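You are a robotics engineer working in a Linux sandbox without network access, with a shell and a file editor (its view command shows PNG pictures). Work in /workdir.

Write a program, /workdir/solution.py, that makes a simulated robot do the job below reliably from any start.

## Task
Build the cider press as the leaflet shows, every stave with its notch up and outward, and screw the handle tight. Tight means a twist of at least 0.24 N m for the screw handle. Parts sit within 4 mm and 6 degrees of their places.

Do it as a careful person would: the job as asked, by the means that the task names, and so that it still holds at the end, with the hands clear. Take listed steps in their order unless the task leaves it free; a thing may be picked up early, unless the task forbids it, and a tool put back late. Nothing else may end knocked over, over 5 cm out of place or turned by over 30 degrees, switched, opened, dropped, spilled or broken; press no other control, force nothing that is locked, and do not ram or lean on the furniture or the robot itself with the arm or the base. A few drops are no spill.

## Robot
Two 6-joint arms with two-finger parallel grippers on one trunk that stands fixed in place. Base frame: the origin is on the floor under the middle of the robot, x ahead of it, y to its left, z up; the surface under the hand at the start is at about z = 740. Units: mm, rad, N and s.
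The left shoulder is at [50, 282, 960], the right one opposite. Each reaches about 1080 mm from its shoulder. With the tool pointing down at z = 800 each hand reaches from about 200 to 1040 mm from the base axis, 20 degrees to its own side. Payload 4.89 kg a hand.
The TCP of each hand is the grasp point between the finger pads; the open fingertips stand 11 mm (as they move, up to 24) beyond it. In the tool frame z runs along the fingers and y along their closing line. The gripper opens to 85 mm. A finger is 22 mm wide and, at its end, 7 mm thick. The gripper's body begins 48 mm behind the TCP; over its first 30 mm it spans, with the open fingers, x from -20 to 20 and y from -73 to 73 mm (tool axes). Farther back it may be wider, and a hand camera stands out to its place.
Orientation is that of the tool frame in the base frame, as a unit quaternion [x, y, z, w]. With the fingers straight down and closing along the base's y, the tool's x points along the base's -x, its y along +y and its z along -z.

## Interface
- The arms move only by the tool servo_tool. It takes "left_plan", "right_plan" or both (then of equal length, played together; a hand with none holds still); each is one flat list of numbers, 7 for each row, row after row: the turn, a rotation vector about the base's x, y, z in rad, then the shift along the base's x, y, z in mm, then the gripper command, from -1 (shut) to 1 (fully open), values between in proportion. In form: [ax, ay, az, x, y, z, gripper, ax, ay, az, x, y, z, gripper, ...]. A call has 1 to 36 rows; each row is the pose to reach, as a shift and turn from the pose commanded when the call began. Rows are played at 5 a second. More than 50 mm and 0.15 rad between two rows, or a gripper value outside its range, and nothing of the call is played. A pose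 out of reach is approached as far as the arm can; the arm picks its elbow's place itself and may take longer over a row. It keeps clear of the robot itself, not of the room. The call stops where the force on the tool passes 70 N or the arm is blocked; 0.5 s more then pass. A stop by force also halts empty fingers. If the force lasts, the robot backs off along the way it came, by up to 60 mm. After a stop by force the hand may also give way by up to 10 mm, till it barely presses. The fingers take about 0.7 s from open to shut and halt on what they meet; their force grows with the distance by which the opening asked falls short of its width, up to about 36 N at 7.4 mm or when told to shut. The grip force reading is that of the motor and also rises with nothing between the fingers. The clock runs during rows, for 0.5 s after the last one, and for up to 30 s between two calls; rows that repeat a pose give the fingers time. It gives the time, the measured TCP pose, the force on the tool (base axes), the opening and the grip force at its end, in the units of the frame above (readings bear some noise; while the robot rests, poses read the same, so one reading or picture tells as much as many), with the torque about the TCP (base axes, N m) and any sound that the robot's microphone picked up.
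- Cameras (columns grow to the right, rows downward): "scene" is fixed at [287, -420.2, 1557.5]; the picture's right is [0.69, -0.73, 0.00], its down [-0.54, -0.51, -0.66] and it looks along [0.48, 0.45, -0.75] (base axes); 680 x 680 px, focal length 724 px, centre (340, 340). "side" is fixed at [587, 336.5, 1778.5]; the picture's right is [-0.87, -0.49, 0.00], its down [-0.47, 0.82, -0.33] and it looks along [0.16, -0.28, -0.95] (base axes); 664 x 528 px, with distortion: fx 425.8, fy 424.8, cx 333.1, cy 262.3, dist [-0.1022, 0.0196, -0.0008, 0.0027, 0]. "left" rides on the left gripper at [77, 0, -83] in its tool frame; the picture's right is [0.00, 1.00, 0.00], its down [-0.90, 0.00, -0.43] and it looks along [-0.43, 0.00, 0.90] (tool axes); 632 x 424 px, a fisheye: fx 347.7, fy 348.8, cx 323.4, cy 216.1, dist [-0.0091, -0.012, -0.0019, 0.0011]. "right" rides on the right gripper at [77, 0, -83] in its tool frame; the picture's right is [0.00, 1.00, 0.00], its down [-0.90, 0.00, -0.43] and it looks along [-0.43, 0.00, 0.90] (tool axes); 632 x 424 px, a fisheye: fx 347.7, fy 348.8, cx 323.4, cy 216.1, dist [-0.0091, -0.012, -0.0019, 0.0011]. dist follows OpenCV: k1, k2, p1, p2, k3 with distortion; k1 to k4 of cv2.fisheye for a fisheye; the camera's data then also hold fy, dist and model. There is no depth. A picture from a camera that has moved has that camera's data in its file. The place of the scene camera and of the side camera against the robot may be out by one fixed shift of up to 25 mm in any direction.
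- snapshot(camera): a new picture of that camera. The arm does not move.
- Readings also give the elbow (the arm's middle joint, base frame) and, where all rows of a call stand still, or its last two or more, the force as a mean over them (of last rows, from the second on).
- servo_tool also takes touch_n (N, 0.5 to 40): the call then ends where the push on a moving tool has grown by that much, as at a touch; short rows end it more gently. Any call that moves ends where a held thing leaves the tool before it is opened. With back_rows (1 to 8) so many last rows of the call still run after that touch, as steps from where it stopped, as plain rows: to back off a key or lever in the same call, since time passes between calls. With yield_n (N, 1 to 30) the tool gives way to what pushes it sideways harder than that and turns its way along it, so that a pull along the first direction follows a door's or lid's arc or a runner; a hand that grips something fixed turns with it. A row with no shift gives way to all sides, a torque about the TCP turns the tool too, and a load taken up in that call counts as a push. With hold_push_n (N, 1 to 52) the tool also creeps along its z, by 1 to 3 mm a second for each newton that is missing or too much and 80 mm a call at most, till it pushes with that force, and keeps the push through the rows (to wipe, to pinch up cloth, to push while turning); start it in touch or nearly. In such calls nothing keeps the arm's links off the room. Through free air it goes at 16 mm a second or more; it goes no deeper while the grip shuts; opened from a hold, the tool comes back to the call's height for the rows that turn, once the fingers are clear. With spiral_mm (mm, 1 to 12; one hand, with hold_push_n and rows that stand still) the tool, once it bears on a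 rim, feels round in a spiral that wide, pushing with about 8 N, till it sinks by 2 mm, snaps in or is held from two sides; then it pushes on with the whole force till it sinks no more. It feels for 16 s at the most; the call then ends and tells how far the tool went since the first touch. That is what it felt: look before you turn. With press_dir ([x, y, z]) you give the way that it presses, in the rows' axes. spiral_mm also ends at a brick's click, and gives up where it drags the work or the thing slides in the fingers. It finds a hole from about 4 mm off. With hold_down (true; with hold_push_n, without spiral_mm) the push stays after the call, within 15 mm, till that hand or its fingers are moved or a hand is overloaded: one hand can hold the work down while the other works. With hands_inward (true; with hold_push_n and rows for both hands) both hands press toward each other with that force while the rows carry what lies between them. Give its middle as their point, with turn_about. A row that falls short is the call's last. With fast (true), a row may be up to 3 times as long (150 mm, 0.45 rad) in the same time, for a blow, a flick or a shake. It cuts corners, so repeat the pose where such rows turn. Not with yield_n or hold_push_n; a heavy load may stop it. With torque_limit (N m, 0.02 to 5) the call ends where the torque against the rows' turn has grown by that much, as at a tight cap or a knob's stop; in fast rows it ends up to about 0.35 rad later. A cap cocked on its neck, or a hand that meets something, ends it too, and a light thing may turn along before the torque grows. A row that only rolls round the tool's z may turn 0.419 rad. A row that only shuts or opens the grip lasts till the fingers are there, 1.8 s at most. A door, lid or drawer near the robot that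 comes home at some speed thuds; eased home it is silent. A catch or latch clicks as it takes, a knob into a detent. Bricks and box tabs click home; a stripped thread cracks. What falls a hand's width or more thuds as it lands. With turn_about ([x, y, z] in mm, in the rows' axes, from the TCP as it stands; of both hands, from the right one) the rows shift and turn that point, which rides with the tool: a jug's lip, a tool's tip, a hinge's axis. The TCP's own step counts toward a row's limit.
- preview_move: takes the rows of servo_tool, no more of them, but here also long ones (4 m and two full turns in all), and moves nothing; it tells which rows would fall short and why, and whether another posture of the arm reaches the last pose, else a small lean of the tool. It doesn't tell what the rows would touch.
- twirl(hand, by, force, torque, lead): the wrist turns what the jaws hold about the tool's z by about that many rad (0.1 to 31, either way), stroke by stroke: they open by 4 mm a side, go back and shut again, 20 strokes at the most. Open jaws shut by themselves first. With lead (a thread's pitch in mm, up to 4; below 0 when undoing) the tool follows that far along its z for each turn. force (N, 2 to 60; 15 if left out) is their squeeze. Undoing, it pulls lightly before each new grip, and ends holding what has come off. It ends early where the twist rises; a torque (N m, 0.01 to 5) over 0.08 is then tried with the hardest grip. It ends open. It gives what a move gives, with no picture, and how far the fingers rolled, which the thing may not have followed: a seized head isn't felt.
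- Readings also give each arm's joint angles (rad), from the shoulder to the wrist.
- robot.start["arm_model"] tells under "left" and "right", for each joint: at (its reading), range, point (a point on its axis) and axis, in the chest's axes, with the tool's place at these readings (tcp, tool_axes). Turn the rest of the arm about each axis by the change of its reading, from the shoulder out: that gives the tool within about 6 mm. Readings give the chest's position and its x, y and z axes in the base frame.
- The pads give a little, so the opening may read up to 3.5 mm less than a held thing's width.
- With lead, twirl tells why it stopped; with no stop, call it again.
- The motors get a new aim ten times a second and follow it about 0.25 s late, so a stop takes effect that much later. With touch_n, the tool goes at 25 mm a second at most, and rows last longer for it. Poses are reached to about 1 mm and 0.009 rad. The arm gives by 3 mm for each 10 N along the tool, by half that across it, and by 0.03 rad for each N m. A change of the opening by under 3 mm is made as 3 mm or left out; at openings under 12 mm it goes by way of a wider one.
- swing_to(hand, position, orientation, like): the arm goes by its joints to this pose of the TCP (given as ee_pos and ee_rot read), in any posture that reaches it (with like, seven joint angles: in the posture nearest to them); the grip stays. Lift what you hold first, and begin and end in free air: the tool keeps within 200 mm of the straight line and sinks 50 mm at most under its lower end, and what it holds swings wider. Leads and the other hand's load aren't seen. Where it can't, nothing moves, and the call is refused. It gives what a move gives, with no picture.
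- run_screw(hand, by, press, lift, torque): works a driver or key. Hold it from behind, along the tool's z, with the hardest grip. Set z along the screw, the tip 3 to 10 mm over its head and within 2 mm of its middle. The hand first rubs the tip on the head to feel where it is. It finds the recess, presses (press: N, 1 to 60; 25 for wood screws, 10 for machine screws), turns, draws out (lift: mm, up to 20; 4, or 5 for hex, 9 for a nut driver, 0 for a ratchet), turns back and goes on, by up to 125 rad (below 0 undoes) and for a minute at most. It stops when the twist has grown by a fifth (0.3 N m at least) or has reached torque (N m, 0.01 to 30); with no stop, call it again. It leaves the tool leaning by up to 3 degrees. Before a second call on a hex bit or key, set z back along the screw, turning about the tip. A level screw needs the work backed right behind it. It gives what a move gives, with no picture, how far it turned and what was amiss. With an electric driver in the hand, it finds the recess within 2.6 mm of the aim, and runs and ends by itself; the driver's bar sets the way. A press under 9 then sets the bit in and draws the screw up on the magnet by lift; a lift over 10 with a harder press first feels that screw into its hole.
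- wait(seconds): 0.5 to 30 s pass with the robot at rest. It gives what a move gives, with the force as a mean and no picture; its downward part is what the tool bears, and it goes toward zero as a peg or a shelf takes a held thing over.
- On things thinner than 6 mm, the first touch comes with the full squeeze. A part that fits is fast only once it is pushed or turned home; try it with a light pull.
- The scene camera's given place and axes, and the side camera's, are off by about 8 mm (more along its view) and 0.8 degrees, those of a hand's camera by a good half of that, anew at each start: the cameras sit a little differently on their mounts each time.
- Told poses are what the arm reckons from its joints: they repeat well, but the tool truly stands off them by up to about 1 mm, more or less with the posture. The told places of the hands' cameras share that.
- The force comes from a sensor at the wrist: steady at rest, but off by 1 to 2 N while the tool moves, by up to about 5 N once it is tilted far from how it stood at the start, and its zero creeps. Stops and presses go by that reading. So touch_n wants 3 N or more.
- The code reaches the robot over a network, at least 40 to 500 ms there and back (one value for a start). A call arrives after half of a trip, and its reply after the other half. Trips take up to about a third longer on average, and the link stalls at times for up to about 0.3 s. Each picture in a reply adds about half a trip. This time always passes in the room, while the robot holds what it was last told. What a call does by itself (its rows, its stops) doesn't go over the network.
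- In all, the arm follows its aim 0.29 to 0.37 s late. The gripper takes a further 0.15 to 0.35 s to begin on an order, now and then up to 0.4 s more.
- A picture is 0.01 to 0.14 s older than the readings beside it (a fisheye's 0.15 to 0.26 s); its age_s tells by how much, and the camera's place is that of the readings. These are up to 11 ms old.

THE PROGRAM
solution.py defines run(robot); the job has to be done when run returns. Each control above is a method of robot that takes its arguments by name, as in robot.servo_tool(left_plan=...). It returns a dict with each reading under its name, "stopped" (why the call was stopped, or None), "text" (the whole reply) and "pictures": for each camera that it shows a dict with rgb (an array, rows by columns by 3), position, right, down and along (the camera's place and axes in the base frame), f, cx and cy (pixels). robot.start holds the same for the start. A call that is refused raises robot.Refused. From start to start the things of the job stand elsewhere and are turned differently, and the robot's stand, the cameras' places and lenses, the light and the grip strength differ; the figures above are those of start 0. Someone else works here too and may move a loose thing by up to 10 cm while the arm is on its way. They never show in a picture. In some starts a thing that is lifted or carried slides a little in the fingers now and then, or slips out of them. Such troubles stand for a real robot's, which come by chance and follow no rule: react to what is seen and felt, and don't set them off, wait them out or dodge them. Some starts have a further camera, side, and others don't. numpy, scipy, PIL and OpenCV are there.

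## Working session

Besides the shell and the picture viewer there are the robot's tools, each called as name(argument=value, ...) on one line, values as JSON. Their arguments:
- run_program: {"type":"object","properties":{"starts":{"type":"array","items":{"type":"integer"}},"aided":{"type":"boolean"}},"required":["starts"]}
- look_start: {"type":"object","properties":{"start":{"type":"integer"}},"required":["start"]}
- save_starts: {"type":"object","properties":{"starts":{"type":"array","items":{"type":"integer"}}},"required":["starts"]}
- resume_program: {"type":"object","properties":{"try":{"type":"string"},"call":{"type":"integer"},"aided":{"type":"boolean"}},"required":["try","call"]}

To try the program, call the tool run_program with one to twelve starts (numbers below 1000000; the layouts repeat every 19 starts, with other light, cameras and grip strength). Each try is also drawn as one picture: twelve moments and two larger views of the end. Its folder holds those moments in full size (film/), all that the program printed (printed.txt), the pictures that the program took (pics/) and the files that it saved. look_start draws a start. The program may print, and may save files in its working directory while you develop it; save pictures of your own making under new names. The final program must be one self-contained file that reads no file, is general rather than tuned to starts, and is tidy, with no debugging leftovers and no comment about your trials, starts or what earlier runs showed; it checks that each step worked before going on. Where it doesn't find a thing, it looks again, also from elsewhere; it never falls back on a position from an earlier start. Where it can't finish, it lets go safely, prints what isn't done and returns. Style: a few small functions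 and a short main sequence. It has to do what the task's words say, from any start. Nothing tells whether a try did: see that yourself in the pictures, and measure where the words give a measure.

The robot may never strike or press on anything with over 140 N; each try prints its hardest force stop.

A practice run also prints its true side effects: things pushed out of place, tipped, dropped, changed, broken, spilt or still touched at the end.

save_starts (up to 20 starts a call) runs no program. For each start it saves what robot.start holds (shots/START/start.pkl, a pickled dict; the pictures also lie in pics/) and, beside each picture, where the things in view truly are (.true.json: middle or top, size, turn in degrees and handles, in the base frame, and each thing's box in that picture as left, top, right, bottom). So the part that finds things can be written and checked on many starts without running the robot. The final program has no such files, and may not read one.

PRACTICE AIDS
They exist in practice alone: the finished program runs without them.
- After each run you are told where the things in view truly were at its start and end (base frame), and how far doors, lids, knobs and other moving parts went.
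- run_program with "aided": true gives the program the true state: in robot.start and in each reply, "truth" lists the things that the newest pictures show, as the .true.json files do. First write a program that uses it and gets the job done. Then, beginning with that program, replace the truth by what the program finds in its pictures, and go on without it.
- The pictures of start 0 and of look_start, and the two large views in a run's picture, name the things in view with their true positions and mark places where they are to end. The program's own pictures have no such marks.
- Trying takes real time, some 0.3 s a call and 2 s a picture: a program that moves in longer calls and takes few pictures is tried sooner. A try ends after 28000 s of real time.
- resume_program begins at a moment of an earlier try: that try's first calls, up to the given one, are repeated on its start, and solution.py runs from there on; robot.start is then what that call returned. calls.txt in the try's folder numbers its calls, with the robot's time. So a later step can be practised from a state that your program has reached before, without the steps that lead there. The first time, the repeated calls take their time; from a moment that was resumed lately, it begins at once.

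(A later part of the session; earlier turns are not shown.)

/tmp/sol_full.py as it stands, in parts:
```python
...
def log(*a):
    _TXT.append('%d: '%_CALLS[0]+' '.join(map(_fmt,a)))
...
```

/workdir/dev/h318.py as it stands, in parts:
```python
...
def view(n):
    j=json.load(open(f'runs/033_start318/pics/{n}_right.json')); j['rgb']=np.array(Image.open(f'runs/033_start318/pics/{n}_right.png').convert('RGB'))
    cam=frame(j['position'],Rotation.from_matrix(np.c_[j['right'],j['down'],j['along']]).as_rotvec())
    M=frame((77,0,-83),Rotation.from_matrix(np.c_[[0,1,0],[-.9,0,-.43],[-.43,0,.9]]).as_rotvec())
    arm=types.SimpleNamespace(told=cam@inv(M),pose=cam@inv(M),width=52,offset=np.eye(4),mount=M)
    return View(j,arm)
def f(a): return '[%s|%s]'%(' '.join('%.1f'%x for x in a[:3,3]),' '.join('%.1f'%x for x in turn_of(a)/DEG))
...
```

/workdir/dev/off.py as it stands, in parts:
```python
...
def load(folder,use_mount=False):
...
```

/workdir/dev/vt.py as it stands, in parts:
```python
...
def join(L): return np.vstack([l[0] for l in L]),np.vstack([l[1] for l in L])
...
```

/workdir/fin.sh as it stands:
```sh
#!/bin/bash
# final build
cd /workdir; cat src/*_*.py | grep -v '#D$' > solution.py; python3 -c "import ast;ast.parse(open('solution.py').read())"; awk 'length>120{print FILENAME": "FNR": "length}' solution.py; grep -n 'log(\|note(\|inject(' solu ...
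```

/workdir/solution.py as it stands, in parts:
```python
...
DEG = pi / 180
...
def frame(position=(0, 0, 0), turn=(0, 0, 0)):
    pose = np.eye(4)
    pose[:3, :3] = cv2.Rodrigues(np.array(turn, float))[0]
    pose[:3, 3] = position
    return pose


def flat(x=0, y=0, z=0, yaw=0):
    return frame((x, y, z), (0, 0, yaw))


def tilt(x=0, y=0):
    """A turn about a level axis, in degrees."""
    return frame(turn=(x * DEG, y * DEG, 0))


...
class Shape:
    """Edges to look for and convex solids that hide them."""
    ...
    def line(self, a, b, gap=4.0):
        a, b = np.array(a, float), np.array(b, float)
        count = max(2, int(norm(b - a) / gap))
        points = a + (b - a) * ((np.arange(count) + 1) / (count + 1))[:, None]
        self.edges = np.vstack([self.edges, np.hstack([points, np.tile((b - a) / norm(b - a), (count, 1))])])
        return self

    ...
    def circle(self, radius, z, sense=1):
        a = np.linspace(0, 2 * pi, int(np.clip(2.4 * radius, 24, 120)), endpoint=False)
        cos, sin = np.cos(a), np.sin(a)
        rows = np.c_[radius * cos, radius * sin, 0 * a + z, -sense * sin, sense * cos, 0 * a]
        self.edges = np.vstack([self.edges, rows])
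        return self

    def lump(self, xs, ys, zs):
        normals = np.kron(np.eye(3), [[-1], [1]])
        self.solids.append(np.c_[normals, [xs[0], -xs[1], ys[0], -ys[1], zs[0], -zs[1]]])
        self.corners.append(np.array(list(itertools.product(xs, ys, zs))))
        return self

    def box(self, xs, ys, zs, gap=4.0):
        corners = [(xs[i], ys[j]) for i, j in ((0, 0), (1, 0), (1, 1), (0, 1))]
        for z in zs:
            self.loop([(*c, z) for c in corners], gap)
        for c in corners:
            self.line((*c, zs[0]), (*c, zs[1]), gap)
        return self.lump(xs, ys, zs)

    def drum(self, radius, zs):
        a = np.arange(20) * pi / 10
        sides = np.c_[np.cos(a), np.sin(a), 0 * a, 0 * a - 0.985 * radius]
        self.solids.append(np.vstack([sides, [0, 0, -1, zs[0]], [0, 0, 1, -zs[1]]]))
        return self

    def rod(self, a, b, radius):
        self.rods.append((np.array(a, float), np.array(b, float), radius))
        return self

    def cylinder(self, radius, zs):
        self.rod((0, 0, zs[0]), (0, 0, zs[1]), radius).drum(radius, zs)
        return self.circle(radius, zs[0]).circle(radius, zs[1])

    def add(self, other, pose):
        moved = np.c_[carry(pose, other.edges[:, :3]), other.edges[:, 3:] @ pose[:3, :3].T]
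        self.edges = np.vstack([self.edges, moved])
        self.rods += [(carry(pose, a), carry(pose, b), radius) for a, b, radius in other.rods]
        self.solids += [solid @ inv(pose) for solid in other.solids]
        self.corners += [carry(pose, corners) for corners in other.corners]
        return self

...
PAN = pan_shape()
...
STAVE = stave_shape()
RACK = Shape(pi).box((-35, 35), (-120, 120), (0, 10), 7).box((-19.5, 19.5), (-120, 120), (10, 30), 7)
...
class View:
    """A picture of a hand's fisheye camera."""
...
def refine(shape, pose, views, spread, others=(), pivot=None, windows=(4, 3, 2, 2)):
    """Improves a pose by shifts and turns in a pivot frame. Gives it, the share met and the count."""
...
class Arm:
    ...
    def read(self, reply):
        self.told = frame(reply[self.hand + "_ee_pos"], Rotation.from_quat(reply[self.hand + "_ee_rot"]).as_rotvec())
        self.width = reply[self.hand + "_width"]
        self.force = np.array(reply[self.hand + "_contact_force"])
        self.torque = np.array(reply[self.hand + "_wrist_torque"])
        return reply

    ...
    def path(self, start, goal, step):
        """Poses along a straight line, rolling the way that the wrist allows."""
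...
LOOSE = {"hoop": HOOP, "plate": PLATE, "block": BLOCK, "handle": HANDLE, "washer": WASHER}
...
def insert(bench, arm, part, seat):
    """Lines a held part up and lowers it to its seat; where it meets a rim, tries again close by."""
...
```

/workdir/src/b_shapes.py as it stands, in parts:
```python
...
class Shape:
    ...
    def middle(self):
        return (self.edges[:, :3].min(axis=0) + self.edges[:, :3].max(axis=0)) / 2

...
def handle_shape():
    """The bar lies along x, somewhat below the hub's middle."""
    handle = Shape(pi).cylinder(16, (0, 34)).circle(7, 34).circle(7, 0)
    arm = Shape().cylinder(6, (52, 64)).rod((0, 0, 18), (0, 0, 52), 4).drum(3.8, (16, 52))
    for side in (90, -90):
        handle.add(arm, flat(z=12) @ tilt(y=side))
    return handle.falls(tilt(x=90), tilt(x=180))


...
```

View /workdir/v/a.png

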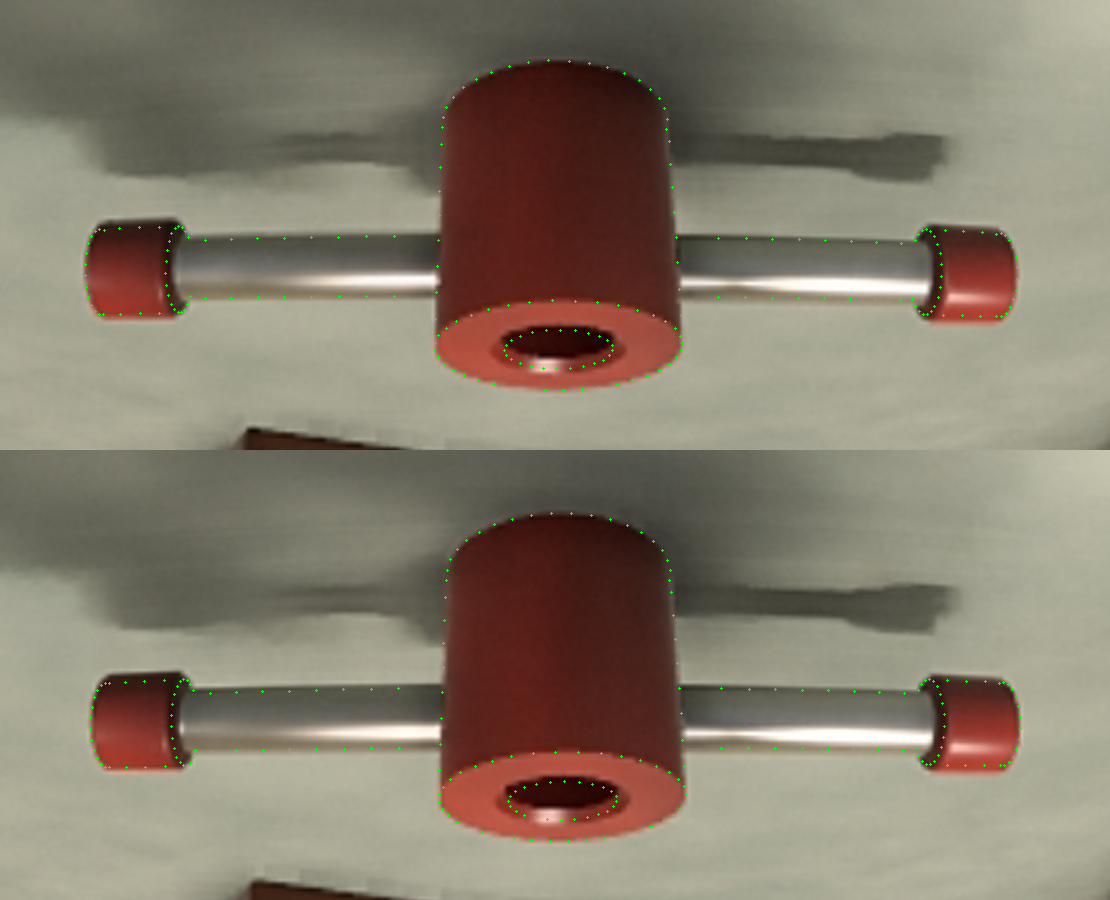

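```bash
cd /workdir && cat > dev/hfit.py <<'EOF'
import json, sys, types, pickle, glob, numpy as np, cv2
from PIL import Image
sys.path.insert(0,'/workdir')
from solution import *
src=open('dev/h318.py').read().split('def f(a)')[0]; exec(src)
def mk(kr=6,k0=52,k1=64,br=4,bz=12,top=7,bot=7,hr=16,hh=34):
    h=Shape(pi).cylinder(hr,(0,hh)).circle(top,hh).circle(bot,0)
    a=Shape().cylinder(kr,(k0,k1)).rod((0,0,18),(0,0,k0),br).drum(br-.2,(16,k0))
    for s in (90,-90): h.add(a,flat(z=bz)@tilt(y=s))
    return h
data=[]
for n in (592,595,611,614):
    v=view(n); data.append(('inv',v,frame((523,-231.2,771.3),np.array([112.2,140.5,0])*DEG)))
for r in sorted(glob.glob('runs/031_*')):
    L=pickle.load(open(r+'/views.pkl','rb')); N=pickle.load(open(r+'/notes.pkl','rb'))
    for vn,name,pose,_ in N:
        if name!='handle': continue
        d=L[vn]; arm=types.SimpleNamespace(told=d['told'],pose=d['tool'],width=d['width'],offset=L[-1]['offsets'][d['hand']],mount=L[-1]['mounts'][d['hand']])
        v=View(d['pic'],arm)
        if norm(v.pose[:3,3]-pose[:3,3])<260: data.append(('up',v,pose))
print(len(data))
def score(**k):
    h=mk(**k); out={'inv':[], 'up':[]}
    for kind,v,p in data[:4]+data[4::2]:
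        out[kind].append(refine(h,p,[v],(1.5,1.5,1.5,.02,.02,.02),[],p@frame(h.middle))[1])
    return np.mean(out['inv']),np.mean(out['up'])
P=dict(kr=6,k0=52,k1=64,br=4,bz=12,top=7,bot=7,hr=16,hh=34)
print(score(**P))
for rnd in range(2):
    for k in P:
        vals=P[k]+np.array([-.6,-.3,0,.3,.6]+([1,1.5,1.8] if k=='bot' else []))
        sc=[score(**{**P,k:x}) for x in vals]
        P[k]=round(float(vals[np.argmax([a*.3+b for a,b in sc])]),2)
        if rnd: print(k,' '.join('%.1f:%.2f/%.2f'%(x,*s) for x,s in zip(vals,sc)))
print(P,score(**P))
EOF
python3 dev/hfit.py
```

```text
48
(np.float64(0.5961538461538461), np.float64(0.7368590181883508))
kr 6.0:0.76/0.78 6.3:0.85/0.82 6.6:0.90/0.86 6.9:0.90/0.86 7.2:0.84/0.79
k0 52.0:0.88/0.85 52.3:0.90/0.87 52.6:0.90/0.86 52.9:0.88/0.83 53.2:0.83/0.80
k1 62.8:0.85/0.83 63.1:0.90/0.86 63.4:0.90/0.87 63.7:0.89/0.86 64.0:0.87/0.84
br 3.7:0.75/0.79 4.0:0.82/0.83 4.3:0.90/0.87 4.6:0.90/0.86 4.9:0.80/0.82
bz 11.4:0.83/0.85 11.7:0.86/0.86 12.0:0.90/0.87 12.3:0.88/0.86 12.6:0.80/0.85
top 6.7:0.90/0.81 7.0:0.90/0.87 7.3:0.90/0.87 7.6:0.90/0.81 7.9:0.90/0.75
bot 8.2:0.89/0.87 8.5:0.90/0.87 8.8:0.90/0.87 9.1:0.88/0.87 9.4:0.84/0.87 9.8:0.80/0.87 10.3:0.80/0.87 10.6:0.80/0.87
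hr 15.4:0.90/0.75 15.7:0.92/0.85 16.0:0.90/0.87 16.3:0.84/0.80 16.6:0.73/0.64
hh 33.4:0.90/0.85 33.7:0.91/0.87 34.0:0.90/0.87 34.3:0.90/0.86 34.6:0.86/0.85
{'kr': 6.6, 'k0': 52.3, 'k1': 63.4, 'br': 4.3, 'bz': 12.0, 'top': 7.0, 'bot': 8.5, 'hr': 16.0, 'hh': 34.0} (np.float64(0.9031862745098039), np.float64(0.8692167821596157))
```

```bash
cd /workdir && python3 - <<'EOF'
p='src/b_shapes.py'
s=open(p).read()
s=s.replace('''    """The bar lies along x, somewhat below the hub's middle."""
    handle = Shape(pi).cylinder(16, (0, 34)).circle(7, 34).circle(7, 0)
    arm = Shape().cylinder(6, (52, 64)).rod((0, 0, 18), (0, 0, 52), 4).drum(3.8, (16, 52))
''','''    """The bar lies along x, somewhat below the hub's middle; the bore is chamfered below."""
    handle = Shape(pi).cylinder(16, (0, 34)).circle(7.1, 34).circle(8.6, 0)
    arm = Shape().cylinder(6.7, (52.3, 63.4)).rod((0, 0, 18), (0, 0, 52.3), 4.4).drum(4.2, (16, 52.3))
''')
open(p,'w').write(s)
import glob,re,collections,numpy as np
D=collections.defaultdict(list)
for f in glob.glob('runs/02[6-9]_*/log.txt')+glob.glob('runs/031_*/log.txt'):
    for l in open(f):
        m=re.match(r'\d+:\s+(see|held) (\w+) \d+ \[.*?\] ([\d.]+) (\d+)',l)
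        if m and int(m[4])>=30: D[m[1],m[2]].append(float(m[3]))
        m=re.match(r'\d+: find (\w+) \[.*?\] ([\d.]+) (\d+) ([\d.]+)',l)
        if m: D['find',m[1]].append(float(m[4]))
for k in sorted(D,key=lambda k:k[::-1]):
    a=np.sort(D[k]); print(k,len(a),'med %.2f'%np.median(a),'low',' '.join('%.2f'%x for x in a[:9]))
EOF
```

```text
('find', 'block') 26 med 0.68 low 0.51 0.53 0.56 0.57 0.58 0.60 0.61 0.63 0.64
('held', 'block') 30 med 0.78 low 0.64 0.68 0.69 0.69 0.70 0.71 0.71 0.72 0.73
('see', 'block') 94 med 0.82 low 0.06 0.45 0.58 0.60 0.63 0.64 0.64 0.65 0.66
('find', 'handle') 25 med 0.66 low 0.48 0.53 0.54 0.55 0.55 0.56 0.60 0.60 0.61
('held', 'handle') 30 med 0.69 low 0.52 0.53 0.56 0.61 0.65 0.66 0.67 0.67 0.68
('see', 'handle') 176 med 0.74 low 0.52 0.54 0.54 0.55 0.57 0.59 0.60 0.62 0.62
('find', 'hoop') 26 med 0.63 low 0.48 0.50 0.53 0.58 0.59 0.60 0.60 0.61 0.61
('held', 'hoop') 28 med 0.76 low 0.55 0.66 0.71 0.71 0.71 0.71 0.72 0.72 0.72
('see', 'hoop') 91 med 0.70 low 0.02 0.37 0.46 0.52 0.54 0.55 0.55 0.56 0.57
('see', 'pan') 1326 med 0.80 low 0.47 0.52 0.54 0.55 0.56 0.58 0.58 0.58 0.58
('find', 'plate') 27 med 0.78 low 0.45 0.53 0.55 0.58 0.58 0.64 0.66 0.67 0.72
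('held', 'plate') 30 med 0.88 low 0.81 0.82 0.82 0.84 0.85 0.85 0.85 0.86 0.86
('see', 'plate') 92 med 0.88 low 0.11 0.12 0.13 0.63 0.64 0.64 0.66 0.66 0.67
('find', 'rack') 88 med 0.76 low 0.49 0.51 0.52 0.53 0.56 0.59 0.62 0.62 0.64
('see', 'rack') 670 med 0.86 low 0.54 0.54 0.56 0.56 0.58 0.58 0.59 0.59 0.59
('find', 'stave') 6 med 0.69 low 0.62 0.66 0.69 0.70 0.72 0.74
('held', 'stave') 339 med 0.88 low 0.71 0.72 0.73 0.73 0.74 0.74 0.75 0.77 0.77
('see', 'stave') 1032 med 0.79 low 0.33 0.38 0.44 0.45 0.46 0.46 0.47 0.48 0.48
('find', 'washer') 29 med 0.73 low 0.45 0.51 0.60 0.63 0.64 0.64 0.65 0.68 0.68
('held', 'washer') 28 med 0.73 low 0.67 0.67 0.67 0.67 0.68 0.69 0.70 0.70 0.70
('see', 'washer') 102 med 0.85 low 0.03 0.74 0.75 0.75 0.77 0.77 0.77 0.77 0.78
```

```bash
cd /workdir && python3 - <<'EOF'
import glob,re
for f in sorted(glob.glob('runs/02[6-9]_*/log.txt')+glob.glob('runs/031_*/log.txt')):
    L=open(f).read().splitlines()
    for i,l in enumerate(L):
        m=re.match(r'\d+:\s+(see) (\w+) \d+ \[.*?\] ([\d.]+) (\d+)',l)
        if m and int(m[4])>=30 and .3<float(m[3])<.5: print(f[5:17],l[:75],'| next:',L[i+1][:44])
EOF
cat > dev/ofit.py <<'EOF'
import sys, types, pickle, glob, numpy as np
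sys.path.insert(0,'/workdir')
from solution import *
import solution as S
SH={'pan':PAN,'rack':RACK,'stave':STAVE,**LOOSE}
def load(want,every):
    data=[]
    for r in sorted(glob.glob('runs/031_*')+glob.glob('runs/029_*')):
        L=pickle.load(open(r+'/views.pkl','rb')); N=pickle.load(open(r+'/notes.pkl','rb'))
        for vn,name,pose,others in N:
            if name!=want: continue
            d=L[vn]; arm=types.SimpleNamespace(told=d['told'],pose=d['tool'],width=d['width'],offset=L[-1]['offsets'][d['hand']],mount=L[-1]['mounts'][d['hand']])
            if norm((arm.offset@arm.told@arm.mount)[:3,3]-pose[:3,3])<260: data.append((d,arm,pose,others))
    return [(View(d['pic'],arm),pose,[s@inv(p) for n,p in others if norm(p[:3,3]-pose[:3,3])<200 for s in SH[n].solids]) for d,arm,pose,others in data[::every]]
def block(x=45,y=22,z=28,r=7.5): return Shape(pi).box((-x,x),(-y,y),(0,z)).circle(r,z).circle(r,0)
def washer(R=20,z=10,r=8.2): return Shape().cylinder(R,(0,z)).circle(r,z)
def hoop(R=67,r=64,h=20,x=97,y=21.5,t=3):
    hoop = Shape(pi).circle(R,h).circle(r,h).circle(R,0).circle(r,0)
    for k in range(36): hoop.add(Shape().lump((r+.1,R-.2),(-5.9,5.9),(0,h)),flat(yaw=k*pi/18))
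    lug=Shape().lump((x-t,x),(-y,y),(0,h))
    for z,(a,b) in itertools.product((0,h),((x,y),(x-t,y-t))): lug.line((a,-b,z),(a,b,z)).line((65,b,z),(a,b,z)).line((65,-b,z),(a,-b,z))
    lug.lump((64,x),(y-t,y),(0,h)).lump((64,x),(-y,-y+t),(0,h))
    return hoop.add(lug,flat()).add(lug,flat(yaw=pi))
for mk in (block,washer,hoop):
    data=load(mk.__name__,3); P=dict(zip(mk.__code__.co_varnames,mk.__defaults__))
    def score(**k):
        h=mk(**k); return np.mean([refine(h,p,[v],(1.5,1.5,1.5,.02,.02,.02),o,p@frame(h.middle))[1] for v,p,o in data])
    s0=score(**P)
    for k in P:
        vals=P[k]+np.array([-.6,-.3,0,.3,.6]); P[k]=round(float(vals[np.argmax([score(**{**P,k:x}) for x in vals])]),2)
    print(mk.__name__,len(data),'%.2f -> %.2f'%(s0,score(**P)),P)
EOF
./fin.sh; python3 dev/ofit.py
```

```text
026_start119 100:   see stave 23 [0.3 0.5 -0.3|-0.0 0.0 0.0] 0.47 85 | next: 103:   see rack 24 [0.3 0.0 -0.4|0.0 -0.0 0.
026_start119 125:   see stave 30 [0.5 0.1 0.5|0.0 -0.0 -0.1] 0.44 134 | next: 125: TROUBLE the stave is not where it was
026_start119 144:   see stave 36 [-0.5 0.1 0.5|0.0 0.0 0.9] 0.46 99 | next: 145: down [-0.3 0.5 -0.4|0.0 0.0 -0.1] (0.00
026_start119 239:   see stave 56 [0.6 -2.1 1.3|0.0 0.0 -0.0] 0.48 113 | next: 242:   see rack 57 [-0.2 0.5 0.1|0.0 -0.0 0.
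026_start119 381:   see stave 97 [1.3 1.7 -1.1|-0.0 0.0 -0.0] 0.38 114 | next: 381: TROUBLE the stave is not where it was
026_start119 449:   see stave 112 [0.2 1.1 -0.9|-0.0 -0.0 -0.1] 0.33 112 | next: 449: TROUBLE the stave is not where it was
027_start119 242:   see stave 52 [-0.3 -1.5 0.0|0.0 0.0 -0.0] 0.48 85 | next: 245:   see rack 53 [-0.4 -0.4 0.0|0.0 0.0 -0
027_start119 420:   see hoop 88 [-0.4 -0.3 0.0|0.0 0.0 -0.1] 0.46 394 | next: 421: down [0.0 0.2 0.1|-0.2 0.2 -0.2] (0.00 
027_start124 273:   see stave 61 [-0.8 -2.1 0.0|0.0 0.0 -0.0] 0.46 84 | next: 276:   see rack 62 [-0.6 -0.2 0.0|0.0 0.0 -0
027_start125 431:   see block 92 [0.3 0.2 0.0|0.0 0.0 0.1] 0.45 115 | next: 432: down [0.1 0.0 0.2|-0.1 -0.4 0.2] (0.10 
029_start129 152:   see stave 36 [-0.0 -1.4 0.0|0.0 0.0 -0.0] 0.48 90 | next: 155:   see rack 37 [-0.5 -0.2 0.0|0.0 0.0 -0
029_start134 146:   see stave 39 [0.1 -0.8 0.0|0.0 0.0 0.1] 0.49 87 | next: 149:   see rack 40 [-0.5 0.1 0.0|0.0 0.0 -0.
029_start134 299:   see stave 70 [0.1 -0.6 0.0|0.0 0.0 0.0] 0.45 86 | next: 302:   see rack 71 [-0.5 0.2 0.0|0.0 0.0 0.1
031_start211 401:   see pan 87 [0.2 -0.5 0.1|0.0 0.0 0.7] 0.47 162 | next: 401: over (0, 0) [-0.2 0.0 20.0|-0.0 -0.1 -0
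031_start212 418:   see hoop 92 [-0.6 0.4 0.0|0.0 0.0 0.4] 0.37 462 | next: 418: TROUBLE the hoop is not where it was
523:    return -np.diff(np.log(colours + 8), axis=-1)
1285 solution.py
block 18 0.81 -> 0.82 {'x': 44.7, 'y': 22.0, 'z': 27.7, 'r': 7.5}
washer 19 0.83 -> 0.91 {'R': 19.4, 'z': 9.7, 'r': 8.5}
hoop 17 0.73 -> 0.78 {'R': 67.0, 'r': 64.6, 'h': 19.7, 'x': 97.0, 'y': 21.8, 't': 3.0}
```

```bash
cd /workdir && ./fin.sh && diff final_a.py solution.py; cp solution.py final_b.py
```

```text
523:    return -np.diff(np.log(colours + 8), axis=-1)
1285 solution.py
234,236c234,236
<     """The bar lies along x, somewhat below the hub's middle."""
<     handle = Shape(pi).cylinder(16, (0, 34)).circle(7, 34).circle(7, 0)
<     arm = Shape().cylinder(6, (52, 64)).rod((0, 0, 18), (0, 0, 52), 4).drum(3.8, (16, 52))
---
>     """The bar lies along x, somewhat below the hub's middle; the bore is chamfered below."""
>     handle = Shape(pi).cylinder(16, (0, 34)).circle(7.1, 34).circle(8.6, 0)
>     arm = Shape().cylinder(6.7, (52.3, 63.4)).rod((0, 0, 18), (0, 0, 52.3), 4.4).drum(4.2, (16, 52.3))
```

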